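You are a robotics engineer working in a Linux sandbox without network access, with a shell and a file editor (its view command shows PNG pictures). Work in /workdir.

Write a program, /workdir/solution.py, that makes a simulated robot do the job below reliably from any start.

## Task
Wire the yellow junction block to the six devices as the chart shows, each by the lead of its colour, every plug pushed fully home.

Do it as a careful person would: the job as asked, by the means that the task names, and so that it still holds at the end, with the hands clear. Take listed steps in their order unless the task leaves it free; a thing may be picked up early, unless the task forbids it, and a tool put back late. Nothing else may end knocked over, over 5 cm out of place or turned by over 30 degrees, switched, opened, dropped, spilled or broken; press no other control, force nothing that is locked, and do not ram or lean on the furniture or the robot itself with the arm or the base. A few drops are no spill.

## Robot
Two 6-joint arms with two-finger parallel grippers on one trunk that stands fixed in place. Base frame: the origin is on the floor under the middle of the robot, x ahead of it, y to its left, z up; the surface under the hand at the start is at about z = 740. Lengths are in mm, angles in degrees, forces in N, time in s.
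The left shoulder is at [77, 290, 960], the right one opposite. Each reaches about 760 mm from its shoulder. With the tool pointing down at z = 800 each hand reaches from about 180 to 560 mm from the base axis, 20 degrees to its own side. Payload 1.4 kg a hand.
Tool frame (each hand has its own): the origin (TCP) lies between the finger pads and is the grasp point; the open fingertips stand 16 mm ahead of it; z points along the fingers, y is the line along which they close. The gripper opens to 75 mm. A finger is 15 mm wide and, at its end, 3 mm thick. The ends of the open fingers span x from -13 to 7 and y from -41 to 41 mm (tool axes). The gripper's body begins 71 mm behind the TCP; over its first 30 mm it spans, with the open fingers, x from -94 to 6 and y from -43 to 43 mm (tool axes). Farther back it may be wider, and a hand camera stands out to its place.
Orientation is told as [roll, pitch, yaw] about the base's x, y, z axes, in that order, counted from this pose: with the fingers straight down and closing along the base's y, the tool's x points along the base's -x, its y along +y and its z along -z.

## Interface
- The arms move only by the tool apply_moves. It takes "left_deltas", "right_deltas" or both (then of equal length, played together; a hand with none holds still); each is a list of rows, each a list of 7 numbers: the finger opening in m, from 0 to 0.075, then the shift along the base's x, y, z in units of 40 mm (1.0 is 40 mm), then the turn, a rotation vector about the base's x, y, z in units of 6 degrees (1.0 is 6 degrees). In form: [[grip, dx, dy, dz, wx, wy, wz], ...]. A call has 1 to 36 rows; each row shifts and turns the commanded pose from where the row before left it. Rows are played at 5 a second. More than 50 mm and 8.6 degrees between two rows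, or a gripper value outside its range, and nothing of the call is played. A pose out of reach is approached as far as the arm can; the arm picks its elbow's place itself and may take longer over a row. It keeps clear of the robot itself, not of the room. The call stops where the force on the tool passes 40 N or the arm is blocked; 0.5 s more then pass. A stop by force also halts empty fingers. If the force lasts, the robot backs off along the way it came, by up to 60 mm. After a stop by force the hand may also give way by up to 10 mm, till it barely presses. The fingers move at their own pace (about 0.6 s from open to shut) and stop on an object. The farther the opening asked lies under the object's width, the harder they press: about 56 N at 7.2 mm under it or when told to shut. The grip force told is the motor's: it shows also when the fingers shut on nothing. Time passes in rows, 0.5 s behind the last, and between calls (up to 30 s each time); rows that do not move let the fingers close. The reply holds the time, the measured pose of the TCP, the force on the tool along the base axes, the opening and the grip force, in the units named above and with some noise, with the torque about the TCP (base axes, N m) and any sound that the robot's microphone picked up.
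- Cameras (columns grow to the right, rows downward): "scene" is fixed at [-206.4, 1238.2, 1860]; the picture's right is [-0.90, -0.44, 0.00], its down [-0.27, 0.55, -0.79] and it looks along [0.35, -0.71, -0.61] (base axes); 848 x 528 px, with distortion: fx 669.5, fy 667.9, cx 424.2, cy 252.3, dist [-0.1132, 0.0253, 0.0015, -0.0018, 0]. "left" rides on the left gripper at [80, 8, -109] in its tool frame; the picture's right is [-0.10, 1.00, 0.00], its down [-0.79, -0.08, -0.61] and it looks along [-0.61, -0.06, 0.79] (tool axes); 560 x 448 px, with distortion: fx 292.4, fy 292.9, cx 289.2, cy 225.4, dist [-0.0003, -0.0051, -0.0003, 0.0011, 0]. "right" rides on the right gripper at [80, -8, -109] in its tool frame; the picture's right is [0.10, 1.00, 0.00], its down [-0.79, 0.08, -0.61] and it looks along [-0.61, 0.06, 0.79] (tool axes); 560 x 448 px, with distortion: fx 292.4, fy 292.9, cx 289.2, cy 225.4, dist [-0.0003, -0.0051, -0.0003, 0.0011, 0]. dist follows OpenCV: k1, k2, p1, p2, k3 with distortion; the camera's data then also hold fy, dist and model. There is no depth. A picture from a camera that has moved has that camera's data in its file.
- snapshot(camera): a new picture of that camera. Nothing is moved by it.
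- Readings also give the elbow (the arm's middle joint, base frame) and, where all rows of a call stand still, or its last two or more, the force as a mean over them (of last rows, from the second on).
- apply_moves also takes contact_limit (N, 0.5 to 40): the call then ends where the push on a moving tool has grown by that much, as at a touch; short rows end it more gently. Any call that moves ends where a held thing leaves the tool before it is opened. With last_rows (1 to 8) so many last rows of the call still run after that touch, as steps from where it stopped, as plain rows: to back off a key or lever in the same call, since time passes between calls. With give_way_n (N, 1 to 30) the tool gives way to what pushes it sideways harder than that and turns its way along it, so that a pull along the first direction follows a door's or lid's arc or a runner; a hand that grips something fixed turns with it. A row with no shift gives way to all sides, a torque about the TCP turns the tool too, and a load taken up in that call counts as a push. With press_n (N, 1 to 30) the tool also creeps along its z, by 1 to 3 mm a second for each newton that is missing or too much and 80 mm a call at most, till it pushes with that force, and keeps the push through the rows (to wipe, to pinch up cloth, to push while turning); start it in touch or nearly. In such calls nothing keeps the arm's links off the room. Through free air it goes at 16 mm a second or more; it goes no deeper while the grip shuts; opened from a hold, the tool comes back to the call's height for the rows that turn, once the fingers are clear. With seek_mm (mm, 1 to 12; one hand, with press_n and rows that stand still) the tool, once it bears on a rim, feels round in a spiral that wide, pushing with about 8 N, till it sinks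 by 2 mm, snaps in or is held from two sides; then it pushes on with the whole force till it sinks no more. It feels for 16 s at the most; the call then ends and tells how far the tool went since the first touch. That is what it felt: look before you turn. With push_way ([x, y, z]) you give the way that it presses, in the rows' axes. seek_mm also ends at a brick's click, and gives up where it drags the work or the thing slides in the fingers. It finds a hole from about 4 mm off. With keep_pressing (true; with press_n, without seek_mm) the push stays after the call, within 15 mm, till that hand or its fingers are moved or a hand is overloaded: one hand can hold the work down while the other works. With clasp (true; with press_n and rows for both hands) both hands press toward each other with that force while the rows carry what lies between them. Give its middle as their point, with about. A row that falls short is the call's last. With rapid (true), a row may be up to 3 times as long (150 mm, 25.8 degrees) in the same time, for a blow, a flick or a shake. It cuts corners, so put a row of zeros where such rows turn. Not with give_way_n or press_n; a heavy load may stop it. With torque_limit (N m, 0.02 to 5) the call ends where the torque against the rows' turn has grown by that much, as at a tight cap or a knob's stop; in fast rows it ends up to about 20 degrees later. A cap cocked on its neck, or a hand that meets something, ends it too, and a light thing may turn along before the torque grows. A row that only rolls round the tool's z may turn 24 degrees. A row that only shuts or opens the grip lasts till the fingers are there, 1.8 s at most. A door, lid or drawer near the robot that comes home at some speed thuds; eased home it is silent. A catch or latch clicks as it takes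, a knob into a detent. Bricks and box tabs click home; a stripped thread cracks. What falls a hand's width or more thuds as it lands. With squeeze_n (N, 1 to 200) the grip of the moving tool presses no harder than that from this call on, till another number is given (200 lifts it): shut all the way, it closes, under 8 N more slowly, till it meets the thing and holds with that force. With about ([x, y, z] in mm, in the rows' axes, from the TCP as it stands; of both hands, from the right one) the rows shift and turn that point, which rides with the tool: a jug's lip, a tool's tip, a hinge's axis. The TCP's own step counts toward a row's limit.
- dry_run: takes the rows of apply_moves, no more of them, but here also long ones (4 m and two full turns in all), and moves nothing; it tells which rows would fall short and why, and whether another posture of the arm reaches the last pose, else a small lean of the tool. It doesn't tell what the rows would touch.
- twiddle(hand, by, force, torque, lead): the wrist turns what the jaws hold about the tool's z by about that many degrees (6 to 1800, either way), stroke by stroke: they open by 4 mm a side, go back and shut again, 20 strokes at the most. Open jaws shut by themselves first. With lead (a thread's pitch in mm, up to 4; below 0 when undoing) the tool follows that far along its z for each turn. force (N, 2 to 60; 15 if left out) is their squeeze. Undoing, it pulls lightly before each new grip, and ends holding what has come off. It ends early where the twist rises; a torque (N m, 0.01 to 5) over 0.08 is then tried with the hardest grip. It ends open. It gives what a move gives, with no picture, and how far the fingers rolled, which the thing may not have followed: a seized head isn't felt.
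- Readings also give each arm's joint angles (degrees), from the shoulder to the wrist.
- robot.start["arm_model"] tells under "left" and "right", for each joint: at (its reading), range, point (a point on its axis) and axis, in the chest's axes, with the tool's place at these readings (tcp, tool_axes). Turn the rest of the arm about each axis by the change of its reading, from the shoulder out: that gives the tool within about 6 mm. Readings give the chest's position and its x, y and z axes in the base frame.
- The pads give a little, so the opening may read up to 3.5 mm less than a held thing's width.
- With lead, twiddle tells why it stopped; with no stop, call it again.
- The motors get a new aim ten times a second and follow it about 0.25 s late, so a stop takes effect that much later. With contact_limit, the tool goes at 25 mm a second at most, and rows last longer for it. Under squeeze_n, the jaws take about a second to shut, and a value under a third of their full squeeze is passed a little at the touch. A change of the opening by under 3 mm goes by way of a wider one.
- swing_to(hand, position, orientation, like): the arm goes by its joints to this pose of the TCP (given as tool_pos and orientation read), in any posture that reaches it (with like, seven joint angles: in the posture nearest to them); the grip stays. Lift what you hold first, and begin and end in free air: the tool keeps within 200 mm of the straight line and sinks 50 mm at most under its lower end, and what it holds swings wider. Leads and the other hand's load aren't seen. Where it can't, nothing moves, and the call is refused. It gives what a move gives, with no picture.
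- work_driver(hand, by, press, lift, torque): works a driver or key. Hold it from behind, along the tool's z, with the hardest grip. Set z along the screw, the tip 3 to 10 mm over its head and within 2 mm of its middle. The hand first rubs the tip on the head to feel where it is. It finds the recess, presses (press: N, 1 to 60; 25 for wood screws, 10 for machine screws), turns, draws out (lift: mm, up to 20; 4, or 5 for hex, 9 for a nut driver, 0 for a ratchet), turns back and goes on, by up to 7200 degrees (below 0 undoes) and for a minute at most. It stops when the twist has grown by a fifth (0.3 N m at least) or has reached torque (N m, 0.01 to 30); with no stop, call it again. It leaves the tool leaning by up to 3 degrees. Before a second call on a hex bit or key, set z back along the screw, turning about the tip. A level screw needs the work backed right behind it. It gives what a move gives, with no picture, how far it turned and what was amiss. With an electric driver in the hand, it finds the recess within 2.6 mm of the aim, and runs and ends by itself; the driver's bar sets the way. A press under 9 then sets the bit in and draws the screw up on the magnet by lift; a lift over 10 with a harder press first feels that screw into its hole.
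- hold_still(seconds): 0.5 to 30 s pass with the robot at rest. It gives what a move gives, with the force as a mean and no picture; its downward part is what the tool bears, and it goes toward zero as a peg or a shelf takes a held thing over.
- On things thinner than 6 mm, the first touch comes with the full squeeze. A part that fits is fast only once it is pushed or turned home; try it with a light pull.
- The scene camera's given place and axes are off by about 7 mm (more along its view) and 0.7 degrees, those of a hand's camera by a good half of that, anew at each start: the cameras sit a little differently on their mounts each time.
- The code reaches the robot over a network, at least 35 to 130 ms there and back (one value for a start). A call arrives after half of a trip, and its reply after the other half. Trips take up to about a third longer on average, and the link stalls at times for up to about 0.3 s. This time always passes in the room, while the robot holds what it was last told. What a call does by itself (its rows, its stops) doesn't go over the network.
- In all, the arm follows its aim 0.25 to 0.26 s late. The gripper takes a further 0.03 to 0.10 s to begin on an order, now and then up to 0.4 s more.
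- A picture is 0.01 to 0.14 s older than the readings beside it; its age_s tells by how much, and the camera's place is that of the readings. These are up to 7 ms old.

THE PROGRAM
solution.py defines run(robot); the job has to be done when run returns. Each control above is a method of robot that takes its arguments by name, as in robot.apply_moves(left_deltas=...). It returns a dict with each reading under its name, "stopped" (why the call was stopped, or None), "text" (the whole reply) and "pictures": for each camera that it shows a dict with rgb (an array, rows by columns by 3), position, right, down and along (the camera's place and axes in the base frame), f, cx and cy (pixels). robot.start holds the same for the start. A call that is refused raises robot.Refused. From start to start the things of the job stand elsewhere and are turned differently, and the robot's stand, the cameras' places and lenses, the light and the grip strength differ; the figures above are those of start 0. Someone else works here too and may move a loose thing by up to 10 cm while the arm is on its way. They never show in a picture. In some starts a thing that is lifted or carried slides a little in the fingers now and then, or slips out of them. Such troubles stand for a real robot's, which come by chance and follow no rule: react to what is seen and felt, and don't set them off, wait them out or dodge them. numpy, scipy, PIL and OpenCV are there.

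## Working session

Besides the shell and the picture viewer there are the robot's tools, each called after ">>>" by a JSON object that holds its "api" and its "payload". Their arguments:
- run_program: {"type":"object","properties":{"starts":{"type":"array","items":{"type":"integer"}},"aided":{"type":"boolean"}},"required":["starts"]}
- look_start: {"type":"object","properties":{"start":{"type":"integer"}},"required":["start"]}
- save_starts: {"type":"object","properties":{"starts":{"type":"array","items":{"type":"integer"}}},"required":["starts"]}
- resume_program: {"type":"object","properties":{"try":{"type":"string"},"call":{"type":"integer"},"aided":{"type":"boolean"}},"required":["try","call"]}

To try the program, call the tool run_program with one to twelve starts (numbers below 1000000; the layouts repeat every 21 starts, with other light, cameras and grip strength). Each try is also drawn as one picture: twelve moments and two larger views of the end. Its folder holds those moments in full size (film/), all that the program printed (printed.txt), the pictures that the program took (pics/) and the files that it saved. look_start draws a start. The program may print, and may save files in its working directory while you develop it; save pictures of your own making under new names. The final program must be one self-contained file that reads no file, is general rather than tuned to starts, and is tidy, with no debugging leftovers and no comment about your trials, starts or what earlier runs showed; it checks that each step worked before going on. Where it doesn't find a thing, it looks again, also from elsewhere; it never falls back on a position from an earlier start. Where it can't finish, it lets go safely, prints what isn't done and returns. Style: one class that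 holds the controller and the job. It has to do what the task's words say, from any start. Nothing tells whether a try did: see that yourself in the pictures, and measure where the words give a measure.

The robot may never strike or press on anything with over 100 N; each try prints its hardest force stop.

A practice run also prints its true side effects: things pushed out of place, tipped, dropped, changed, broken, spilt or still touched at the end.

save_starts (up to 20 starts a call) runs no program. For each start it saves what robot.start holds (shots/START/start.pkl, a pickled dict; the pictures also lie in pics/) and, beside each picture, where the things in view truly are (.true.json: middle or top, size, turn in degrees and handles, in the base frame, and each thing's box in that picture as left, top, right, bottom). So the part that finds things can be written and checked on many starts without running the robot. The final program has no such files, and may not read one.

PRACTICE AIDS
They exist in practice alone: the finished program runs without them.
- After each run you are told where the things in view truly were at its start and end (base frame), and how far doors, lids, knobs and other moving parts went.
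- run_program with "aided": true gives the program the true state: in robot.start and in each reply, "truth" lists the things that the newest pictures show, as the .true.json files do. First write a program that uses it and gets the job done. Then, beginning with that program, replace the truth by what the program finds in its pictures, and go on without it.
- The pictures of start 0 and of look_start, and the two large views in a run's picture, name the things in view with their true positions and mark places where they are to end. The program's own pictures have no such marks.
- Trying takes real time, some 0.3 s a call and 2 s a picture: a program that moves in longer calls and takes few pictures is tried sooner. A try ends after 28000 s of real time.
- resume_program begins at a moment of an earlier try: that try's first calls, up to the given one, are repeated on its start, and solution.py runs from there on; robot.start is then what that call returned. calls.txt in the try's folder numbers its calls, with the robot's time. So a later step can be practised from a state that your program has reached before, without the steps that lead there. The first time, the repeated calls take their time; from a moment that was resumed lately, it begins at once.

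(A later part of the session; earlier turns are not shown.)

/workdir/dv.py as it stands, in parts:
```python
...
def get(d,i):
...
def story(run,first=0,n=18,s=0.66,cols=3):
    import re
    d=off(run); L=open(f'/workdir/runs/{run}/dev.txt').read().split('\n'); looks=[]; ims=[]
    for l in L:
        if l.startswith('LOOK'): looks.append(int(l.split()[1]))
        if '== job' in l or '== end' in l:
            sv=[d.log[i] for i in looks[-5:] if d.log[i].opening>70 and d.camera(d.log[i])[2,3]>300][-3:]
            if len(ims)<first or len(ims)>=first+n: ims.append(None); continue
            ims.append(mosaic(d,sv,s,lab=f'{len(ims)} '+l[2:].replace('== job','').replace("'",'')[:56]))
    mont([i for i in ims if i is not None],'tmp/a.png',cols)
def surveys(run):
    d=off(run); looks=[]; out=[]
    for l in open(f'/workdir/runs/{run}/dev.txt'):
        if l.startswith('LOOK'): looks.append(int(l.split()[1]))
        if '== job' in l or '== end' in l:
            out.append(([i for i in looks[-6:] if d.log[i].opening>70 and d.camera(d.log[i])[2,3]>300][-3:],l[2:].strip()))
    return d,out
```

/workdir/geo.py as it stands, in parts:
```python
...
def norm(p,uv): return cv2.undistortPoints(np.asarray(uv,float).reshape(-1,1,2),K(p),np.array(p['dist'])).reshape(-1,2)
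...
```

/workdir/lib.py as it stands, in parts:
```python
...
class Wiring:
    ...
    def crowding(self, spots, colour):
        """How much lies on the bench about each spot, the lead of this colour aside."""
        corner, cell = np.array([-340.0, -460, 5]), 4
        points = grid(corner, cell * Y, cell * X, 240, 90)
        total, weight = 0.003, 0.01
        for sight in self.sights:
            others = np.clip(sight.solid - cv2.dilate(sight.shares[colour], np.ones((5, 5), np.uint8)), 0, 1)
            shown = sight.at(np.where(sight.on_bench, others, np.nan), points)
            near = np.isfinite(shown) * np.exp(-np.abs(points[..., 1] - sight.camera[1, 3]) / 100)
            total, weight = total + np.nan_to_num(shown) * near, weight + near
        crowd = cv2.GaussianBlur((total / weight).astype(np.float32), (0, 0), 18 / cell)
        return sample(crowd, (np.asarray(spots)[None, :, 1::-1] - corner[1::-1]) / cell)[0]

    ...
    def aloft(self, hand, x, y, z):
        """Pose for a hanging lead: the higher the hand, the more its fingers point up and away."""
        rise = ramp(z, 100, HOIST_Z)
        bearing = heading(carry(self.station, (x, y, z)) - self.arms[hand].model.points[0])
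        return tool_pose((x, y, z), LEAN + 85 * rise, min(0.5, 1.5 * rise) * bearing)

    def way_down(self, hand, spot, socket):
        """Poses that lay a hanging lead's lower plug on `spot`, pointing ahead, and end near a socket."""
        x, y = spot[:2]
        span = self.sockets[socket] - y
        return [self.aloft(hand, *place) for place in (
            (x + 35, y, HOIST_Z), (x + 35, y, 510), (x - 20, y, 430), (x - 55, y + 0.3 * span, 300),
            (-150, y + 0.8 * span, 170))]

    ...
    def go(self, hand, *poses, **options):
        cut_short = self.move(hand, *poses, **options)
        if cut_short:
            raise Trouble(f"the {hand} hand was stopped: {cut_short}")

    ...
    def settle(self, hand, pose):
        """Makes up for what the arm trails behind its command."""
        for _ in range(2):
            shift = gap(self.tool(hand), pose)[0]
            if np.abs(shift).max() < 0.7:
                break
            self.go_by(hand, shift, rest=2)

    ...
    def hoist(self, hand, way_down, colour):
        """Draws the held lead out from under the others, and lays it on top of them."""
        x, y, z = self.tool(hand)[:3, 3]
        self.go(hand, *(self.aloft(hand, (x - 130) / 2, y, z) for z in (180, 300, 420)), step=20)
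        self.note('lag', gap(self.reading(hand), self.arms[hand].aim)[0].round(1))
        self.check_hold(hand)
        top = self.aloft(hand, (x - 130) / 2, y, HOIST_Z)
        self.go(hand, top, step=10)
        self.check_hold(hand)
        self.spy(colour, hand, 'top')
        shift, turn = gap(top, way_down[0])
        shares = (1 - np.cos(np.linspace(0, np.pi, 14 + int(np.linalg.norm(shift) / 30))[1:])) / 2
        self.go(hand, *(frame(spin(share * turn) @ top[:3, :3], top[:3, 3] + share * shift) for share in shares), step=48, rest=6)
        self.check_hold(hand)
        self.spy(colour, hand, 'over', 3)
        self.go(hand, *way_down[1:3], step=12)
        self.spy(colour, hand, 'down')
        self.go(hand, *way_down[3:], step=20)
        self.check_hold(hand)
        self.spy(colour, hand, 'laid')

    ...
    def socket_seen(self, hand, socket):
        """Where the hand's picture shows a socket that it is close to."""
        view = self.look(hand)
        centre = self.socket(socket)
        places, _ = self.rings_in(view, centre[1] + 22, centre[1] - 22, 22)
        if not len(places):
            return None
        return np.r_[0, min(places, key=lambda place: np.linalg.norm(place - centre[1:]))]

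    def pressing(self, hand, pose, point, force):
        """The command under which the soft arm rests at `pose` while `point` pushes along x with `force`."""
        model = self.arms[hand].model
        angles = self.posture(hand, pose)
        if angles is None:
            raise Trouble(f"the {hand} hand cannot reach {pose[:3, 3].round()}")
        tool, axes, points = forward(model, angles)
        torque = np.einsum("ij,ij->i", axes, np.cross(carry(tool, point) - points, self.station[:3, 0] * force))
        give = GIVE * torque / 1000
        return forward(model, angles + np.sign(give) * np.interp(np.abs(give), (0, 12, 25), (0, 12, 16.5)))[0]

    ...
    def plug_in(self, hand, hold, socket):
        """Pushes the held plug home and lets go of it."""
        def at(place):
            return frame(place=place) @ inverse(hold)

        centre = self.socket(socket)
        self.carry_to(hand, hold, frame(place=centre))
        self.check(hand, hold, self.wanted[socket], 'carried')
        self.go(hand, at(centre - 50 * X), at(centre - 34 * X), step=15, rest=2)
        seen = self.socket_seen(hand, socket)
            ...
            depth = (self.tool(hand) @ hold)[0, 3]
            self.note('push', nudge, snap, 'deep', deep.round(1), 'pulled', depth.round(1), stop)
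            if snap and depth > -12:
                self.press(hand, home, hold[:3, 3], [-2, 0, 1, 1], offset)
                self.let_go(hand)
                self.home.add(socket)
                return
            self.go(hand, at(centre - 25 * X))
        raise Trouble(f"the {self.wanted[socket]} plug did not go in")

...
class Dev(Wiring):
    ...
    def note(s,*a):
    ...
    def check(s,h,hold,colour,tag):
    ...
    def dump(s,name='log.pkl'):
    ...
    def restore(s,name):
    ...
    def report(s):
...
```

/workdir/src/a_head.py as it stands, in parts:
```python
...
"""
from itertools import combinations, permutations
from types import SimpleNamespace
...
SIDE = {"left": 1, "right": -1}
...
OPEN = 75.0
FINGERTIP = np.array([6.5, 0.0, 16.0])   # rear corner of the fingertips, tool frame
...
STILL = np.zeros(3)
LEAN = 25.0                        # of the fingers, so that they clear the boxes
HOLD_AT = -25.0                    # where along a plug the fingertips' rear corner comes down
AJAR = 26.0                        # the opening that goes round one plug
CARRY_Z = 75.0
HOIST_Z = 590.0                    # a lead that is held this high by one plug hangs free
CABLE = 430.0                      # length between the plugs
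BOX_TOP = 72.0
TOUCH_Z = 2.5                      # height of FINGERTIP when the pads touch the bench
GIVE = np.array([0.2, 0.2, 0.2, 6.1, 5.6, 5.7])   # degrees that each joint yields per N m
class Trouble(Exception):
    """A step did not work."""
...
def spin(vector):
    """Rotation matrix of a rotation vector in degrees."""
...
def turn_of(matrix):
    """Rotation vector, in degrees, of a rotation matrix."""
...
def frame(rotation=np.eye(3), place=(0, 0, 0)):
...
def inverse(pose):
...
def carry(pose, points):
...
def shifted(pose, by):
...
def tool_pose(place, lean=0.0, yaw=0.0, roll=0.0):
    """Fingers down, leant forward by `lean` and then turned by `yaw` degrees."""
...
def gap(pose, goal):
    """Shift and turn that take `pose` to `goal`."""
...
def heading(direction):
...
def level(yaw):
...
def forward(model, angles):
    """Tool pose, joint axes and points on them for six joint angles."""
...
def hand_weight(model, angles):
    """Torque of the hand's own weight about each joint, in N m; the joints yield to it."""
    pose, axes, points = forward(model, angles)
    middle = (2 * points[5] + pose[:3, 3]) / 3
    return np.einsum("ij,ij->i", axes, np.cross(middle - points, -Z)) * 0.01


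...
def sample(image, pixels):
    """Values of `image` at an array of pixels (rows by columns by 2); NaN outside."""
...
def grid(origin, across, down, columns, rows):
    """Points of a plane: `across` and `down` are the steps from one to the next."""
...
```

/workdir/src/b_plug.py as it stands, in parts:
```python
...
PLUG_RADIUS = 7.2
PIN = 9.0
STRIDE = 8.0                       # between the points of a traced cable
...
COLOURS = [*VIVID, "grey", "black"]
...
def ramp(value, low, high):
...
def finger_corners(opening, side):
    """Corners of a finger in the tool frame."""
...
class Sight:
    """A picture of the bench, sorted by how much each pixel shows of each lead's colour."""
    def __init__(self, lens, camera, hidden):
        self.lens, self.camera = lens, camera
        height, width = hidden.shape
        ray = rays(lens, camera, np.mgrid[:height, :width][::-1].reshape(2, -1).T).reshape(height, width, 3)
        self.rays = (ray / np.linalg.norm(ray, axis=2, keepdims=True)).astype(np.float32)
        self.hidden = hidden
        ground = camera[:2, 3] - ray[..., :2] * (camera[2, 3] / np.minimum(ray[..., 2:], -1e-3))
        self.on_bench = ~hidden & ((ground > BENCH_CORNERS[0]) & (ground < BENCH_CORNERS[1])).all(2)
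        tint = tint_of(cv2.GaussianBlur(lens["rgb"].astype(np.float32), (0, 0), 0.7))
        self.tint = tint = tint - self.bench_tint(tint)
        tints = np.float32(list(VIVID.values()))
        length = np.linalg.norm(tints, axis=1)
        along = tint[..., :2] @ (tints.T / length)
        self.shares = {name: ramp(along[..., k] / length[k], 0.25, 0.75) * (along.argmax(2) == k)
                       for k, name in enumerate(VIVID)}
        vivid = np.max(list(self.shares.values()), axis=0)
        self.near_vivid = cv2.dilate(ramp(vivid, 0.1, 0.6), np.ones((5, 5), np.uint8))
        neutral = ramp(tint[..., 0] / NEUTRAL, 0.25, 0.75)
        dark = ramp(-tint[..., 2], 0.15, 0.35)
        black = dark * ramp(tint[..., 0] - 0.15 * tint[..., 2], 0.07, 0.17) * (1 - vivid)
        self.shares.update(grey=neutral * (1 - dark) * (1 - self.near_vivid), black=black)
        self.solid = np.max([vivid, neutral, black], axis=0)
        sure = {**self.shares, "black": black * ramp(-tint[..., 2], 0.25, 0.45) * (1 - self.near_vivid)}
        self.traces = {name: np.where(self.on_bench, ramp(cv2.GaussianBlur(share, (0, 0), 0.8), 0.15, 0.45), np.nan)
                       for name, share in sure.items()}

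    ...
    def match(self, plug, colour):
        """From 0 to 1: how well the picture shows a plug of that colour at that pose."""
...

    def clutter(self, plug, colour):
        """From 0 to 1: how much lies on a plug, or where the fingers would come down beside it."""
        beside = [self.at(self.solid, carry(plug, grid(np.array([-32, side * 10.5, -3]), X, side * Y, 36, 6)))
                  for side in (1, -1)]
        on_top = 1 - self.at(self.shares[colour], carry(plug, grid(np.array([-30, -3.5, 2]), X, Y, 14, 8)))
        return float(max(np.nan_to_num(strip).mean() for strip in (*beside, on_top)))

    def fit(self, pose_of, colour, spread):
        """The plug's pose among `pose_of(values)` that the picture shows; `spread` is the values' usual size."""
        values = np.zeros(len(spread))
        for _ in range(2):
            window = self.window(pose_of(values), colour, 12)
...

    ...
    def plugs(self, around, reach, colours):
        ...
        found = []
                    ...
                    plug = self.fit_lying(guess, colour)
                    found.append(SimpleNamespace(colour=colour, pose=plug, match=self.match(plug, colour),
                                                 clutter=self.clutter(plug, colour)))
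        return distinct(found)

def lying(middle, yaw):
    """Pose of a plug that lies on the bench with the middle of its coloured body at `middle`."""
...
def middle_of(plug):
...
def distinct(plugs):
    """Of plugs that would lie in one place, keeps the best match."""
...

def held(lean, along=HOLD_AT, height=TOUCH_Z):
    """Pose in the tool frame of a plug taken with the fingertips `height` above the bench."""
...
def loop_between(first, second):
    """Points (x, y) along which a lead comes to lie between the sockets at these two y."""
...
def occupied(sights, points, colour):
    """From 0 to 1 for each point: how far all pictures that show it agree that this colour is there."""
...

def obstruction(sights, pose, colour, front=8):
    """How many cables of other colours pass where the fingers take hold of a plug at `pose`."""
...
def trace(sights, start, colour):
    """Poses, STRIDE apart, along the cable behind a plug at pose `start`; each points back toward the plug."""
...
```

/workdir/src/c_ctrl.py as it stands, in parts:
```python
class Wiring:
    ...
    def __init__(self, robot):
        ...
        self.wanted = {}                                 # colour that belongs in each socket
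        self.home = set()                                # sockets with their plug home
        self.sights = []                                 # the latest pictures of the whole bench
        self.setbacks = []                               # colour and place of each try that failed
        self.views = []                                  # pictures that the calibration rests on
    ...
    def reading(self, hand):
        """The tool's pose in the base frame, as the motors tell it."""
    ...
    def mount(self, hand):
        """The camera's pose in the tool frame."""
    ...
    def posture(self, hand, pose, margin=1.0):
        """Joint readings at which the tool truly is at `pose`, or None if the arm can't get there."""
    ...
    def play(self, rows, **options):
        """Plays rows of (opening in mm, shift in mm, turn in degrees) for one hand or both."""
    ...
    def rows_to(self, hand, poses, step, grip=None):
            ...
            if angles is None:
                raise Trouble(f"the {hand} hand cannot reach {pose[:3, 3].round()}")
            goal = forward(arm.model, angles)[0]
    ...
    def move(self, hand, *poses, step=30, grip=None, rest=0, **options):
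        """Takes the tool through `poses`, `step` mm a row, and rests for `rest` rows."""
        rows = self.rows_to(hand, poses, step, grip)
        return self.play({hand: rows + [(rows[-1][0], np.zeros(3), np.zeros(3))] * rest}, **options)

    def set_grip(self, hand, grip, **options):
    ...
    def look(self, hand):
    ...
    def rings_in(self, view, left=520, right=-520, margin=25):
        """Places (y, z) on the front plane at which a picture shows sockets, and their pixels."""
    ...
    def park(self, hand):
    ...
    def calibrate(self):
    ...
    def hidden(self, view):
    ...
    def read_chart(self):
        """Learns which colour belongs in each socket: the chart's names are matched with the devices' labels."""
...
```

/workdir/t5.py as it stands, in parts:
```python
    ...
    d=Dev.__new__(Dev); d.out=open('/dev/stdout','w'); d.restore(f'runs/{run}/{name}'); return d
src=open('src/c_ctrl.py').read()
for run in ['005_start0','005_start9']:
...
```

View /workdir/tmp/a.png

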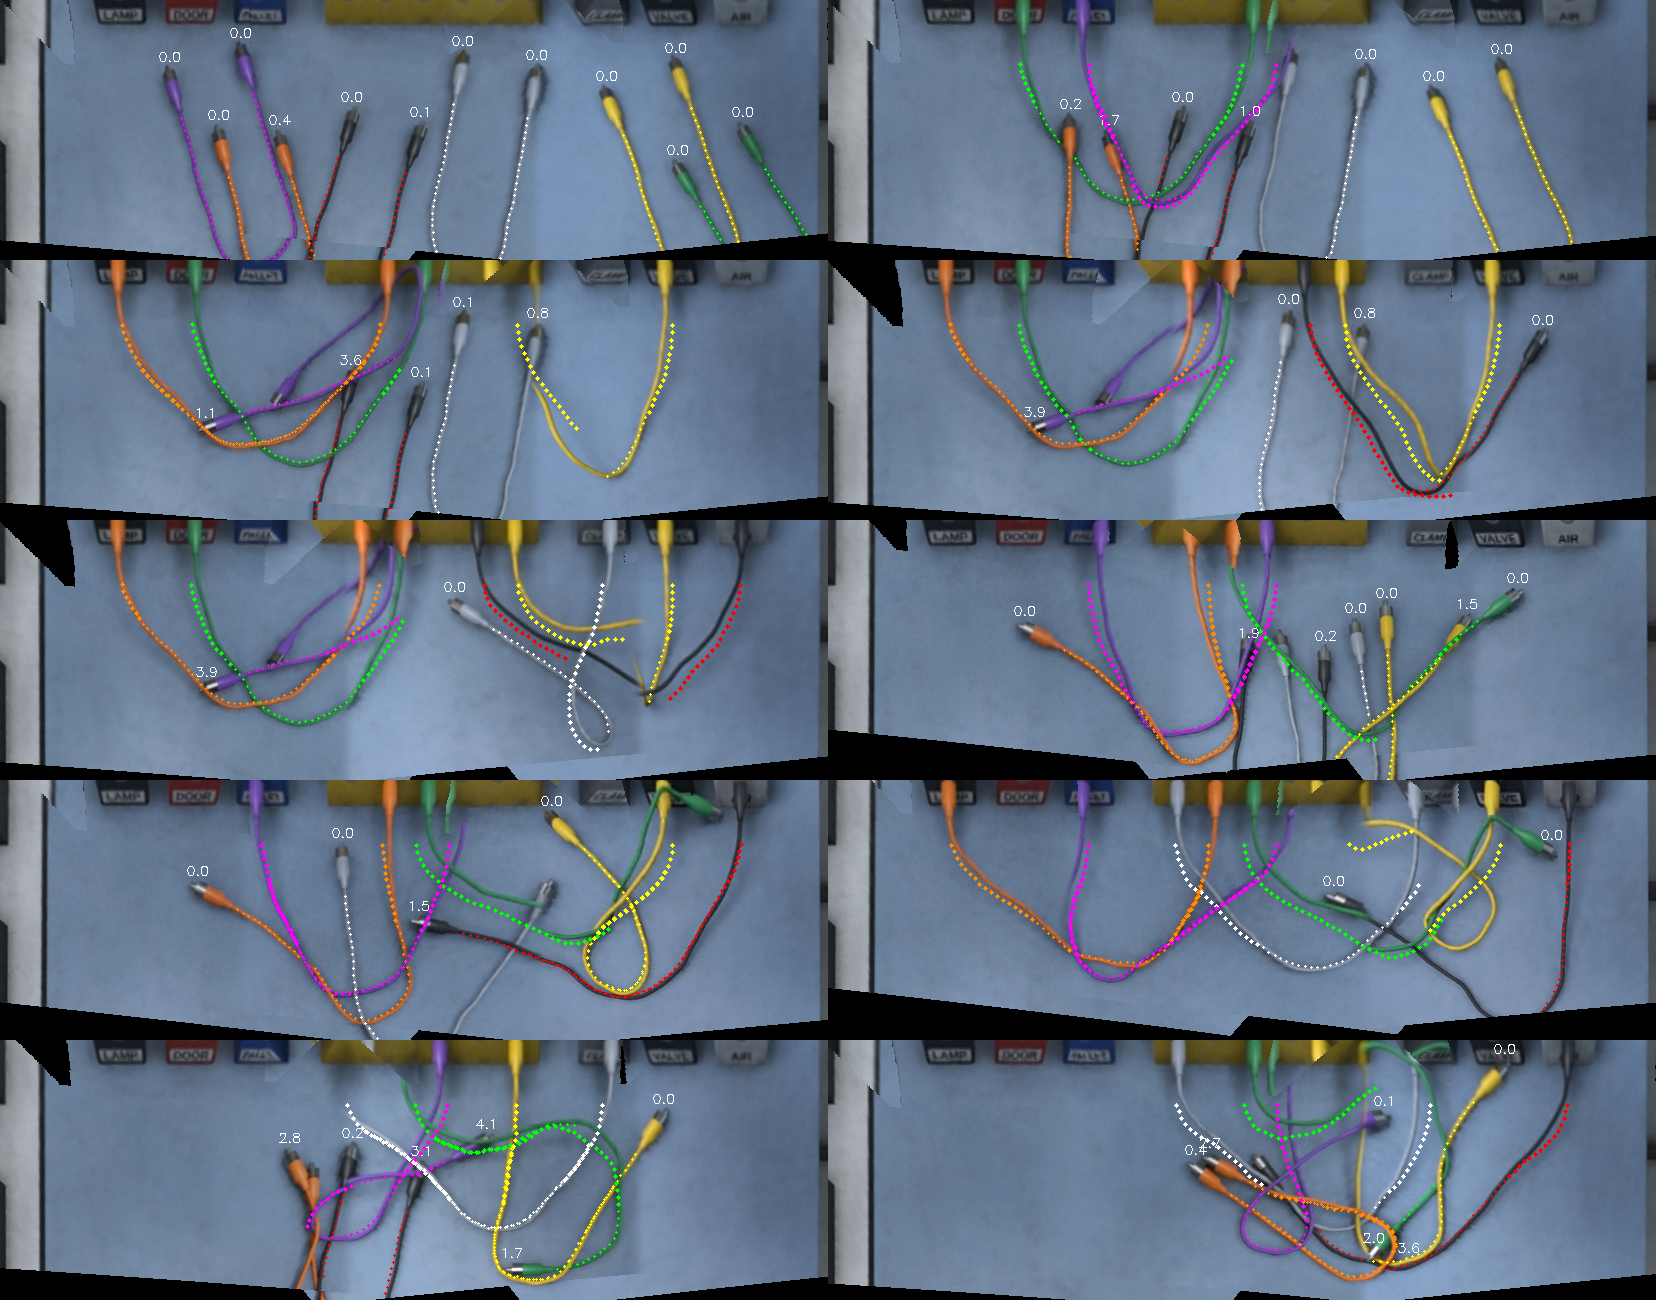

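```bash
cd /workdir && python3 - <<'E'
p='src/b_plug.py'; s=open(p).read()
a=s.index('    def clutter('); b=s.index('    def fit(self')
s=s[:a]+s[b:]
s=s.replace('''found.append(SimpleNamespace(colour=colour, pose=plug, match=self.match(plug, colour),
                                                 clutter=self.clutter(plug, colour)))''','''found.append(SimpleNamespace(colour=colour, pose=plug, match=self.match(plug, colour)))''')
s=s.replace('''def held(lean''','''def turned(plug, angle):
    """A plug's pose, turned about the upright through its middle."""
    return plug @ frame(place=-20 * X) @ frame(spin(angle * Z)) @ frame(place=20 * X)


def held(lean''')
open(p,'w').write(s)
p='src/c_ctrl.py'; s=open(p).read()
s=s.replace('''        self.home = set()                                # sockets with their plug home
''','''        self.pushed = set()                              # sockets whose plug was heard to snap home
        self.home = set()                                # those of them that are still filled
''').replace("# colour and place of each try that failed","# colour and place of each try that led nowhere")
open(p,'w').write(s)
E
cat > src/d_job.py <<'E'

    # ------------------------------------------------------------ looking at the bench

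    def sight(self, hand):
        view = self.look(hand)
        return Sight(view.lens, self.camera(view), self.hidden(view))

    def missing(self, colour):
        return [socket for socket, wanted in self.wanted.items() if wanted == colour and socket not in self.home]

    def survey(self, thorough):
        """The loose plugs, seen from above. Also checks the filled sockets; both hands end parked."""
        self.sights = []
        places = [(-190, 130, 170, 18)] + thorough * [(-170, 340, 170, 18), (-210, 350, 250, -6), (-210, 90, 250, -6)]
        for hand, side in SIDE.items():
            for x, y, z, lean in places:
                self.move(hand, tool_pose((x, side * y, z), lean), grip=OPEN, rest=2)
                self.sights.append(self.sight(hand))
            self.park(hand)
        self.sights += [self.sight(hand) for hand in SIDE]
        stubs = {socket: self.stub(socket) for socket in self.pushed}
        self.home = {socket for socket in self.pushed if stubs[socket].covered}
        colours = [colour for colour in COLOURS
                   if self.missing(colour) or any(self.wanted[k] == colour and not stubs[k].shown for k in self.home)]
        found = distinct([plug for sight in self.sights
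                          for plug in sight.plugs(np.array([-170, sight.camera[1, 3]]), 240, colours)
                          if plug.match > 0.75 and middle_of(plug.pose)[0] < -22 and is_solid(self.sights, plug)])
        plugs = []
        for colour in colours:
            own = [plug for plug in found if plug.colour == colour]
            for socket in [k for k in self.home if self.wanted[k] == colour and not stubs[k].shown]:
                if sum(plug.match > 0.9 for plug in own) > len(self.missing(colour)):
                    self.home.remove(socket)
            plugs += own[:len(self.missing(colour))]
        for plug in plugs:
            plug.obstruction = obstruction(self.sights, plug.pose, plug.colour)
        return plugs

    def stub(self, socket):
        """Whether the pictures show the right cable leaving a socket, and whether anything at all is there."""
        points = (self.socket(socket) + grid(np.array([-56, -3, 0]), 1.5 * Y, 2 * X, 5, 8)
                  + np.array([-3, 0, 3])[:, None, None, None] * Z)
        shown = occupied(self.sights, points, self.wanted[socket]).max((0, 2)).mean() > 0.4
        covered = occupied(self.sights, points, "any").max((0, 2)).mean() > 0.4
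        return SimpleNamespace(shown=shown, covered=covered)

    def crowding(self, spots, colour):
        """How much lies on the bench about each spot, the lead of this colour aside."""
        corner, cell = np.array([-340.0, -460, 5]), 4
        points = grid(corner, cell * Y, cell * X, 240, 90)
        total, weight = 0.003, 0.01
        for sight in self.sights:
            others = np.clip(sight.solid - cv2.dilate(sight.shares[colour], np.ones((5, 5), np.uint8)), 0, 1)
            shown = sight.at(np.where(sight.on_bench, others, np.nan), points)
            near = np.isfinite(shown) * np.exp(-np.abs(points[..., 1] - sight.camera[1, 3]) / 100)
            total, weight = total + np.nan_to_num(shown) * near, weight + near
        crowd = cv2.GaussianBlur((total / weight).astype(np.float32), (0, 0), 18 / cell)
        return np.nan_to_num(sample(crowd, (np.asarray(spots)[None, :, 1::-1] - corner[1::-1]) / cell)[0], nan=1)

    # ------------------------------------------------------------ what the arms can do

    def can_reach(self, hand, pose):
        camera = self.station @ pose @ self.mount(hand)
        return (camera[0, 3] > 205 or pose[2, 3] > 150) and self.posture(hand, pose, 4) is not None

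    def can_take(self, hand, plug, lean=LEAN):
        """Whether the hand gets down to a plug, clear of the boxes and of the plugs in them."""
        pose = plug @ inverse(held(lean))
        corners = carry(pose, np.vstack([finger_corners(AJAR, side) for side in (1, -1)]))
        edges = corners + np.linspace(0, 1, 8)[:, None, None, None] * (corners[:, None] - corners)
        if ((edges[..., 0] > -3) & (edges[..., 2] < BOX_TOP)).any():
            return False
        for socket in self.home:
            x, y, _ = carry(inverse(plug), self.socket(socket) - np.outer((10, 25, 42), X)).T
            if ((-55 < x) & (x < 6) & (np.abs(y) < 31)).any():
                return False
        return all(self.can_reach(hand, shifted(pose, height * Z)) for height in (0, 110))

    def grasp_of(self, hand, plug):
        """The plug's pose as the fingers will leave it, for they may come a little askew; or None."""
        return next((pose for pose in (turned(plug, angle) for angle in (0, 10, -10, 20, -20))
                     if self.can_take(hand, pose)), None)

    def can_plug(self, hand, socket):
        return all(self.can_reach(hand, frame(place=self.socket(socket) + off) @ inverse(held(LEAN)))
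                   for off in (5 * X, 40 * Z - 60 * X))

    def handy(self, spot, socket, headings):
        """The share of `headings` at which a plug on `spot` can be taken straight to a socket."""
        return max((np.mean([self.can_take(hand, lying(spot, yaw)) for yaw in headings])
                    for hand in self.pluggers[socket]), default=0)

    def aloft(self, hand, x, y, z):
        """Pose for a hanging lead: the higher the hand, the more its fingers point up and away."""
        rise = ramp(z, 100, HOIST_Z)
        bearing = heading(carry(self.station, (x, y, z)) - self.arms[hand].model.points[0])
        return tool_pose((x, y, z), LEAN + 85 * rise, min(0.5, 1.5 * rise) * bearing)

    def way_down(self, hand, spot, socket):
        """Poses that lay a hanging lead's lower plug on `spot`, pointing ahead, and end near a socket."""
        x, y = spot[:2]
        span = self.sockets[socket] - y
        return [self.aloft(hand, *place) for place in (
            (x + 35, y, HOIST_Z), (x + 35, y, 490), (x - 20, y, 420), (x - 55, y + 0.3 * span, 300),
            (-150, y + 0.8 * span, 170))]

    # ------------------------------------------------------------ handling a lead

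    def go(self, hand, *poses, **options):
        cut_short = self.move(hand, *poses, **options)
        if cut_short:
            raise Trouble(f"the {hand} hand was stopped: {cut_short}")

    def go_by(self, hand, shift, rows=1, rest=0):
        grip = self.arms[hand].grip
        return self.play({hand: [(grip, self.station[:3, :3] @ shift / rows, STILL)] * rows + [(grip, STILL, STILL)] * rest})

    def settle(self, hand, pose):
        """Makes up for what the arm trails behind its command."""
        for _ in range(2):
            shift = gap(self.tool(hand), pose)[0]
            if np.abs(shift).max() < 0.7:
                break
            self.go_by(hand, shift, rest=2)

    def holding(self, hand):
        return self.arms[hand].grip == 0 and self.reply[hand + "_width"] > 1

    def check_hold(self, hand):
        if not self.holding(hand):
            raise Trouble(f"the lead has slipped out of the {hand} hand")

    def draw(self, hand, *poses):
        """Moves what the hand holds in short steps, and stops if the soft wrist shows that it is caught."""
        for row in self.rows_to(hand, poses, 18):
            cut_short = self.play({hand: [row]})
            self.check_hold(hand)
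            lag = gap(self.reading(hand), self.arms[hand].aim)[0]
            if cut_short or np.linalg.norm(lag) > 13:
                self.play({hand: [(0, -row[1], -row[2])]})
                raise Trouble(f"the lead in the {hand} hand is caught")

    def pinch(self, hand, grasp, lean, widths):
        """Sets the fingers on the bench about `grasp` and shuts them; returns its pose in the tool frame."""
        pose = grasp @ inverse(held(lean))
        self.go(hand, shifted(pose, 18 * Z), rest=1)
        self.move(hand, shifted(pose, 2 * Z), shifted(pose, -6 * Z), step=3, contact_limit=7, rest=2)
        tool = self.tool(hand)
        height = carry(tool, FINGERTIP)[2]
        if height > 9:
            raise Trouble(f"something is in the way of the {hand} fingers")
        self.set_grip(hand, 0)
        self.note('touch', 'height', height.round(1), 'width', self.reply[hand + "_width"])
        if not widths[0] < self.reply[hand + "_width"] < widths[1]:
            self.set_grip(hand, AJAR)
            raise Trouble(f"the {hand} fingers did not get a clean hold")
        along = (carry(tool, FINGERTIP) - carry(pose, FINGERTIP)) @ grasp[:3, 0]
        return held(lean - turn_of(pose[:3, :3].T @ tool[:3, :3])[1], HOLD_AT + along, height if height > 4 else TOUCH_Z)

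    def hover(self, hand, grasp, lean):
        """Brings the fingers over `grasp` and looks again."""
        pose = grasp @ inverse(held(lean))
        self.go(hand, shifted(pose, 110 * Z), shifted(pose, CARRY_Z * Z), grip=AJAR, rest=2)
        return self.sight(hand)

    def take_plug(self, job):
        seen = self.hover(job.hand, job.grasp, job.lean).plugs(middle_of(job.grasp), 40, [job.colour])
        seen = [plug.pose for plug in seen if plug.match > 0.75 and plug.pose[:3, 0] @ job.plug[:3, 0] > 0.9
                and np.linalg.norm(middle_of(plug.pose) - middle_of(job.plug)) < 20]
        if not seen:
            raise Trouble(f"the {job.colour} plug has moved")
        return self.pinch(job.hand, seen[0] @ inverse(job.plug) @ job.grasp, job.lean, (10.5, 15))

    def take_cable(self, job):
        sight = self.hover(job.hand, job.grasp, job.lean)
        points = carry(job.grasp, grid(np.array([-28, -8, job.height - PLUG_RADIUS]), Y, X, 17, 16))
        across = occupied([sight], points, job.colour).mean(0)
        if across.max() < 0.5:
            raise Trouble(f"the {job.colour} lead has moved")
        grasp = job.grasp @ frame(place=np.average(np.arange(-8, 9), weights=across ** 2) * Y)
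        return self.pinch(job.hand, grasp, job.lean, (1, 6.5))

    def hoist(self, job):
        """Draws the held lead out from under the others, and lays it on top of them."""
        hand = job.hand
        x, y, z = self.tool(hand)[:3, 3]
        self.draw(hand, *(self.aloft(hand, (x - 130) / 2, y, z) for z in (180, 300, 400)))
        top = self.aloft(hand, (x - 130) / 2, y, HOIST_Z)
        self.go(hand, top, step=10)
        self.check_hold(hand)
        shift, turn = gap(top, job.way[0])
        shares = (1 - np.cos(np.linspace(0, np.pi, 14 + int(np.linalg.norm(shift) / 30))[1:])) / 2
        self.go(hand, *(frame(spin(share * turn) @ top[:3, :3], top[:3, 3] + share * shift) for share in shares),
                step=48, rest=6)
        self.go(hand, *job.way[1:3], step=12)
        self.go(hand, *job.way[3:], step=20)
        self.check_hold(hand)

    def carry_to(self, hand, hold, goal, height=CARRY_Z):
        """Carries what the hand holds over the leads to above `goal`, clear of the boxes."""
        start, end = (shifted(pose, (min(0, -60 - pose[0, 3]), 0, max(0, height - pose[2, 3])))
                      for pose in (self.tool(hand) @ hold, goal))
        turn = heading(end[:3, 0]) - heading(start[:3, 0])
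        halfway = frame(spin(-turn / 2 * Z) @ end[:3, :3], (start[:3, 3] + end[:3, 3]) / 2)
        self.draw(hand, *(pose @ inverse(hold) for pose in ([start, end] if abs(turn) < 150 else [start, halfway, end])))

    def put_down(self, hand, hold, goal, ahead=STILL):
        """Lays what the hand holds at `goal`; its plug comes to lie `ahead` of there."""
        height = CARRY_Z + 0.8 * np.linalg.norm(ahead)
        self.carry_to(hand, hold, shifted(goal, 0.5 * ahead), height)
        pose = goal @ inverse(hold)
        self.go(hand, shifted(pose, 18 * Z + 0.2 * ahead), step=15)
        self.move(hand, pose, step=4, contact_limit=7)
        self.let_go(hand)

    def let_go(self, hand):
        self.set_grip(hand, max(AJAR, self.arms[hand].grip))
        tool = self.tool(hand)
        back = shifted(tool, -40 * tool[:3, 2])
        self.move(hand, *(pose for pose in (back, shifted(back, max(0, 120 - back[2, 3]) * Z))
                          if self.posture(hand, pose) is not None))

    # ------------------------------------------------------------ plugging in

    def socket_seen(self, hand, socket):
        """Where the hand's picture shows a socket that it is close to."""
        view = self.look(hand)
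        centre = self.socket(socket)
        places, _ = self.rings_in(view, centre[1] + 22, centre[1] - 22, 22)
        self.note('socket', socket, (places - centre[1:]).round(1).tolist())
        near = [place for place in places if np.linalg.norm(place - centre[1:]) < 6]
        return np.r_[0, near[0]] if near else centre

    def pressing(self, hand, pose, point, force):
        """The command under which the soft arm rests at `pose` while `point` pushes along x with `force`."""
        model = self.arms[hand].model
        angles = self.posture(hand, pose)
        if angles is None:
            raise Trouble(f"the {hand} hand cannot reach {pose[:3, 3].round()}")
        tool, axes, points = forward(model, angles)
        torque = np.einsum("ij,ij->i", axes, np.cross(carry(tool, point) - points, self.station[:3, 0] * force))
        give = GIVE * torque / 1000
        return forward(model, angles + np.sign(give) * np.interp(np.abs(give), (0, 12, 25), (0, 12, 16.5)))[0]

    def press(self, hand, pose, point, forces, offset):
        rows, last = [], self.arms[hand].aim
        for force in forces:
            goal = shifted(self.pressing(hand, pose, point, force), offset)
            rows.append((self.arms[hand].grip, *gap(last, goal)))
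            last = goal
        return self.play({hand: rows})

    def plug_in(self, hand, hold, socket):
        """Pushes the held plug home and lets go of it."""
        def at(place):
            return frame(place=place) @ inverse(hold)

        centre = self.socket(socket)
        self.carry_to(hand, hold, frame(place=centre))
        self.check(hand, hold, self.wanted[socket], 'carried')
        self.go(hand, at(centre - 50 * X), at(centre - 34 * X), step=15, rest=2)
        centre = self.socket_seen(hand, socket)
        for nudge in (STILL, 2.5 * Z, -2.5 * Z, 2.5 * Y, -2.5 * Y):
            near = at(centre + nudge - (PIN + 4) * X)
            self.go(hand, near, step=8, rest=2)
            self.settle(hand, near)
            self.check_hold(hand)
            offset = self.arms[hand].aim[:3, 3] - self.pressing(hand, near, hold[:3, 3], 0)[:3, 3]
            home = at(centre + nudge)
            self.go_by(hand, (PIN + 4) * X, 3)
            stop = self.press(hand, home, hold[:3, 3], [2, 4, 6, 8, 10, 12, 14, 15, 15, 15], offset)
            snap = "snap" in self.reply["text"]
            deep = (self.tool(hand) @ hold)[0, 3]
            self.press(hand, home, hold[:3, 3], [11, 7, 3, 0, -2, -4, -4, -4] if not stop else [0, -2, -4, -4, -4], offset)
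            depth = (self.tool(hand) @ hold)[0, 3]
            self.note('push', nudge, snap, 'deep', deep.round(1), 'pulled', depth.round(1), stop)
            if snap and depth > -12:
                self.press(hand, home, hold[:3, 3], [-2, 0, 1, 1], offset)
                self.pushed.add(socket)
                self.let_go(hand)
                return
            self.go(hand, at(centre - 25 * X))
        raise Trouble(f"the {self.wanted[socket]} plug did not go in")

    # ------------------------------------------------------------ choosing what to do

    def tried(self, colour, place):
        return sum(own == colour and np.linalg.norm(spot - place[:2]) < 25 for own, spot in self.setbacks)

    def landing(self, hand, colour):
        """Cost, socket for the held plug and way down that leave the other plug best placed; or None."""
        choices = []
        for first, second in permutations(self.missing(colour)):
            if hand in self.pluggers[first]:
                outward = np.sign(self.sockets[second] - self.sockets[first])
                spots = np.array([(x, self.sockets[first] + outward * apart)
                                  for x in (-90, -110, -130) for apart in range(90, 300, 10)])
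                costs = 5 * self.crowding(spots, colour) + np.abs(spots[:, 1] - self.sockets[second]) / 1200 - spots[:, 0] / 1000
                choices += [(cost, first, second, outward, spot) for cost, spot in zip(costs, spots)]
        best = None
        for cost, first, second, outward, spot in sorted(choices, key=lambda choice: choice[0]):
            if best and cost > best[0]:
                break
            way = self.way_down(hand, spot, first)
            if all(self.can_reach(hand, pose) for pose in way):
                cost += 2 * (1 - self.handy(spot + (10, 0), second, (0, 25 * outward, 45 * outward)))
                if best is None or cost < best[0]:
                    best = cost, first, way
        return best

    def resting_place(self, job):
        """Pose at which the hand best lays down what it holds, and how far ahead of it the plug then lies."""
        sockets = self.missing(job.colour)
        anchors = [self.socket(k)[:2] for k in self.home if self.wanted[k] == job.colour]
        target = min((self.socket(k)[:2] - (90, 0) for k in sockets), key=lambda front: abs(front[1] - job.grasp[1, 3]))
        spots = np.array([(x, y) for x in range(-160, -60, 20) for y in range(-360, 400, 20)], float)
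        costs = (5 * self.crowding(spots, job.colour) + np.linalg.norm(spots - target, axis=1) / 400
                 + [0.3 * self.tried(job.colour, spot) for spot in spots])
        best = None
        for cost, k, yaw in sorted((cost + abs(yaw) / 60, k, yaw) for k, cost in enumerate(costs) for yaw in range(-120, 121, 30)):
            if best and cost > best[0]:
                break
            ahead = job.reach * level(yaw)
            goal = lying(spots[k] - ahead[:2], yaw + 180 * job.reverse)
            if (all(np.linalg.norm(middle_of(goal)[:2] - anchor) < CABLE - 80 - job.reach for anchor in anchors)
                    and self.can_take(job.hand, goal, job.lean)
                    and self.can_reach(job.hand, shifted(goal @ inverse(held(job.lean)), 0.5 * ahead + (CARRY_Z + 0.8 * job.reach) * Z))):
                cost += 2 * (1 - max(self.handy(spots[k], socket, (yaw - 35, yaw, yaw + 35)) for socket in sockets))
                if best is None or cost < best[0]:
                    best = cost, goal, ahead
        if best is None:
            return job.grasp, STILL
        self.setbacks.append((job.colour, middle_of(best[1])[:2] + best[2][:2]))
        return best[1:]

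    def hindrance(self, plugs):
        """For each loose lead: how much the later ones get buried, at best, if it is the next."""
        def cover(colour, plug):
            loop = loop_between(*(self.sockets[k] for k in self.missing(colour)))
            body = carry(plug.pose, np.outer((-30, -15, 0), X))[:, None, :2]
            return np.exp(-(np.linalg.norm(loop - body, axis=2).min() / 25) ** 2)

        colours = list({plug.colour: None for plug in plugs if len(self.missing(plug.colour)) == 2})
        free = np.array([[1 - 0.8 * cover(colour, plug) for plug in plugs] for colour in colours])
        now = np.array([1 - 0.7 * min(1, plug.obstruction) for plug in plugs])
        least = {}
        for order in permutations(range(len(colours))) if colours else ():
            cost = 0.0
            for place, k in enumerate(order[1:], 1):
                buried = 1 - (now * free[list(order[:place])].prod(0))[[plug.colour == colours[k] for plug in plugs]]
                cost += buried.prod() + 0.1 * buried.sum()
            least[colours[order[0]]] = min(cost, least.get(colours[order[0]], cost))
        return least

    def direct_jobs(self, plugs):
        """Jobs that take a plug to its socket."""
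        hindrance, landings = self.hindrance(plugs), {}
        for plug in plugs:
            sockets = self.missing(plug.colour)
            for hand, side in SIDE.items():
                grasp = self.grasp_of(hand, plug.pose)
                if grasp is None:
                    continue
                job = SimpleNamespace(
                    colour=plug.colour, hand=hand, plug=plug.pose, grasp=grasp, lean=LEAN, reach=0, reverse=False,
                    socket=sockets[0], way=None,
                    cost=3 * plug.obstruction + self.tried(plug.colour, middle_of(plug.pose)) - side * grasp[1, 3] / 5000)
                if len(sockets) == 1 and hand in self.pluggers[job.socket]:
                    job.cost -= 5
                    yield job
                elif len(sockets) == 2:
                    if (hand, plug.colour) not in landings:
                        landings[hand, plug.colour] = self.landing(hand, plug.colour)
                    if landings[hand, plug.colour]:
                        cost, job.socket, job.way = landings[hand, plug.colour]
                        job.cost += cost + hindrance[plug.colour]
                        yield job

    def shifting_jobs(self, plugs):
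        """Jobs that only move a plug to a better place, holding it or the cable near it."""
        for colour in COLOURS:
            own = [plug for plug in plugs if plug.colour == colour]
            holds = [(plug.pose, plug.pose, 0) for plug in own]
            for plug in own:
                holds += [(None, pose, 25 + STRIDE * k) for k, pose in enumerate(trace(self.sights, plug.pose, colour), 1)]
            if len(own) < len(self.missing(colour)):
                for start in [plug.pose for plug in own] + [frame(place=self.socket(k)) for k in self.home if self.wanted[k] == colour]:
                    holds += [(None, pose @ frame(spin(180 * Z)), 25 + CABLE - STRIDE * k)
                              for k, pose in enumerate(trace(self.sights, start, colour), 1)]
            for plug, pose, reach in holds:
                if plug is None and not 45 < reach < 280:
                    continue
                place = pose[:3, 3] if plug is None else middle_of(plug)
                along = lying(place, heading(pose[:3, 0]))
                cost = (2.2 - 5 * (len(self.missing(colour)) == 1) + self.tried(colour, place) + reach / 150
                        + 3 * obstruction(self.sights, along, colour, 8 if reach == 0 else -10))
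                for hand, reverse, lean in product(SIDE, (False, True), (LEAN, 10)):
                    yield SimpleNamespace(colour=colour, hand=hand, plug=plug, grasp=turned(along, 180 * reverse), lean=lean,
                                          reach=min(reach, 140), reverse=reverse, socket=None, way=None, height=place[2],
                                          cost=cost + 0.5 * reverse + 0.05 * (lean != LEAN) - SIDE[hand] * place[1] / 5000)

    def next_job(self, plugs):
        best = min(self.direct_jobs(plugs), key=lambda job: job.cost, default=None)
        for job in sorted(self.shifting_jobs(plugs), key=lambda job: job.cost):
            if best and best.cost < job.cost:
                break
            if self.can_take(job.hand, job.grasp, job.lean):
                return job
        return best

    # ------------------------------------------------------------ the job

    def carry_out(self, job):
        hand = job.hand
        hold = self.take_cable(job) if job.plug is None else self.take_plug(job)
        try:
            if job.way:
                self.hoist(job)
            if job.socket is not None:
                self.plug_in(hand, hold, job.socket)
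        finally:
            if self.holding(hand):
                self.put_down(hand, hold, *self.resting_place(job))

    def wire(self):
        self.pluggers = {socket: [hand for hand in SIDE if self.can_plug(hand, socket)] for socket in self.wanted}
        thorough = False
        for _ in range(40):
            plugs = self.survey(thorough)
            self.note('plugs', [(p.colour, middle_of(p.pose)[:2].round().tolist(), round(heading(p.pose[:3, 0])), round(p.match, 2), round(p.obstruction, 2)) for p in plugs], sorted(self.home), 'lost', self.pushed - self.home)
            loose = len(self.wanted) - len(self.home)
            if not loose:
                break
            job = self.next_job(plugs)
            if not thorough and (job is None or len(plugs) < loose and job.socket is None):
                thorough = True
                continue
            if job is None:
                break
            thorough = False
            self.note('== job', job.colour, middle_of(job.grasp)[:2].round(), job.hand[0], job.socket, round(float(job.cost), 1), (job.reach, job.reverse) if job.way is None else (job.way[0][:2, 3] - (35, 0)).round())
            try:
                self.carry_out(job)
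            except Trouble as trouble:
                self.note('TROUBLE', trouble)
                self.setbacks.append((job.colour, middle_of(job.grasp)[:2]))
                self.let_go(job.hand)
        self.note('== end')
E
python3 - <<'E'
p='/workdir/src/b_plug.py'; s=open(p).read()
s=s.replace('''sure = {**self.shares, "black": black * ramp(-tint[..., 2], 0.25, 0.45) * (1 - self.near_vivid)}''','''sure = {**self.shares, "black": black * ramp(-tint[..., 2], 0.25, 0.45) * (1 - self.near_vivid), "any": self.solid}''')
s=s.replace('''def obstruction(''','''def is_solid(sights, plug):
    """Whether no picture shows the bare bench where a plug's body would be."""
    return occupied(sights, carry(plug.pose, grid(np.array([-28, -3, 0]), 2 * Y, 2 * X, 4, 8)), "any").mean() > 0.6


def obstruction(''')
open(p,'w').write(s)
p='/workdir/src/a_head.py'; s=open(p).read()
s=s.replace("import combinations, permutations","import combinations, permutations, product")
open(p,'w').write(s)
p='/workdir/src/c_ctrl.py'; s=open(p).read()
s=s.replace('''        self.pushed = set() ''','''        self.pluggers = {}                               # hands that can plug into each socket
        self.pushed = set() ''')
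s=s.replace('''        rows = self.rows_to(hand, poses, step, grip)
        return self.play({hand: rows + [(rows[-1][0], np.zeros(3), np.zeros(3))] * rest}, **options)''','''        grip = self.arms[hand].grip if grip is None else grip
        return self.play({hand: self.rows_to(hand, poses, step, grip) + [(grip, STILL, STILL)] * max(rest, not poses)}, **options)''')
open(p,'w').write(s)
p='/workdir/dv.py'; s=open(p).read()
s=s.replace("for i in looks[-5:] if d.log[i].opening>70 and d.camera(d.log[i])[2,3]>300][-3:]","for i in looks[-4:] if d.log[i].opening>70 and d.camera(d.log[i])[2,3]>220][-4:]")
s=s.replace("[i for i in looks[-6:] if d.log[i].opening>70 and d.camera(d.log[i])[2,3]>300][-3:]","[i for i in looks[-4:] if d.log[i].opening>70 and d.camera(d.log[i])[2,3]>220][-4:]")
open(p,'w').write(s)
E
cat > exp.py <<'E'
RESUME=None
def run(robot):
    d=Dev(robot)
    try:
        if robot.start['time']>1:
            d.restore(RESUME)
            for h in SIDE: d.arms[h].aim=d.reading(h)
        else:
            d.calibrate(); d.report(); d.read_chart(); d.dump('cal.pkl')
        d.wire(); print('home',len(d.home),'setbacks',len(d.setbacks))
    finally:
        d.dump()
E
sh build.sh; cat > t9.py <<'E'
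from dv import *
import time
d=off('013_start2'); d.setbacks=[]; d.pluggers={s:[h for h in SIDE if d.can_plug(h,s)] for s in d.wanted}
for t0,home in ((356.3,{2,6,3,8,5,7}),(445.5,{2,6,5,7,1,11}),(591.9,{2,6,5,7,1,11,4,10,9})):
    idx=[i for i,v in enumerate(d.log) if t0-6<v.time<=t0 and v.opening>70]
    d.sights=[sight(d,get(d,i)) for i in idx]; d.home=home
    t=time.time()
    found=distinct([p for S in d.sights for p in S.plugs(np.array([-170,S.camera[1,3]]),240,[c for c in COLOURS if d.missing(c)]) if p.match>.85 and is_solid(d.sights,p)])
    for p in found: p.obstruction=obstruction(d.sights,p.pose,p.colour)
    print([(k,d.stub(k)) for k in home if not d.stub(k).shown])
    print([(p.colour,middle_of(p.pose)[:2].round().tolist(),round(p.obstruction,1)) for p in found],time.time()-t)
    j=d.next_job(found); print(j.colour,middle_of(j.grasp).round(),j.hand,j.socket,j.cost,time.time()-t)
    js=[j for j in sorted(d.shifting_jobs(found),key=lambda j:j.cost) if d.can_take(j.hand,j.grasp,j.lean)][:2]
    for j in js:
        g,a=d.resting_place(j); print('  ',j.colour,middle_of(j.grasp).round(),round(heading(j.grasp[:3,0])),j.hand,j.reach,j.reverse,round(j.cost,2),'->',middle_of(g).round(),round(heading(g[:3,0])),a.round(),time.time()-t)
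E
python3 t9.py
```

```text
[]
[('orange', [-151.0, 163.0], 1.6), ('orange', [-134.0, 212.0], 0.1), ('black', [-141.0, 19.0], 1.0), ('black', [-126.0, 93.0], 0.0), ('grey', [-76.0, -112.0], 0.8), ('grey', [-68.0, -30.0], 1.0)] 1.5983023643493652
black [-126.   93.    7.] right 4 0.9939878153384092 2.0677285194396973
   black [-126.   93.    7.] -17 left 0 False 2.31 -> [-120.  -60.    7.] 0 [0. 0. 0.] 3.421196460723877
   black [-126.   93.    7.] -17 left 0 False 2.36 -> [-160.  -60.    7.] 0 [0. 0. 0.] 3.4511094093322754
[(2, namespace(shown=np.False_, covered=np.True_))]
[('purple', [-161.0, 233.0], 1.1), ('black', [-142.0, 19.0], 0.1), ('grey', [-65.0, -30.0], 0.1), ('black', [-129.0, 97.0], 3.6), ('grey', [-77.0, -113.0], 0.8)] 1.3778564929962158
black [-142.   19.    7.] right 4 1.4186269537001308 1.8484594821929932
   grey [-65. -30.   7.] -10 right 0 False 2.41 -> [-100.  -20.    7.] 0 [0. 0. 0.] 3.591935873031616
   grey [-65. -30.   7.] -10 left 0 False 2.42 -> [-80. 200.   7.] 0 [0. 0. 0.] 3.6225271224975586
[(2, namespace(shown=np.False_, covered=np.True_))]
[('purple', [-160.0, 232.0], 3.9), ('grey', [-84.0, -41.0], 0.0)] 0.9900481700897217
grey [-84. -41.   7.] left 0 -4.994194359118135 1.2010722160339355
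   grey [-84. -41.   7.] 57 right 0 False -2.81 -> [-120.    0.    7.] 0 [0. 0. 0.] 2.6718056201934814
   grey [-84. -41.   7.] 57 right 0 False -2.76 -> [-160.   20.    7.] 0 [0. 0. 0.] 2.689199686050415
```

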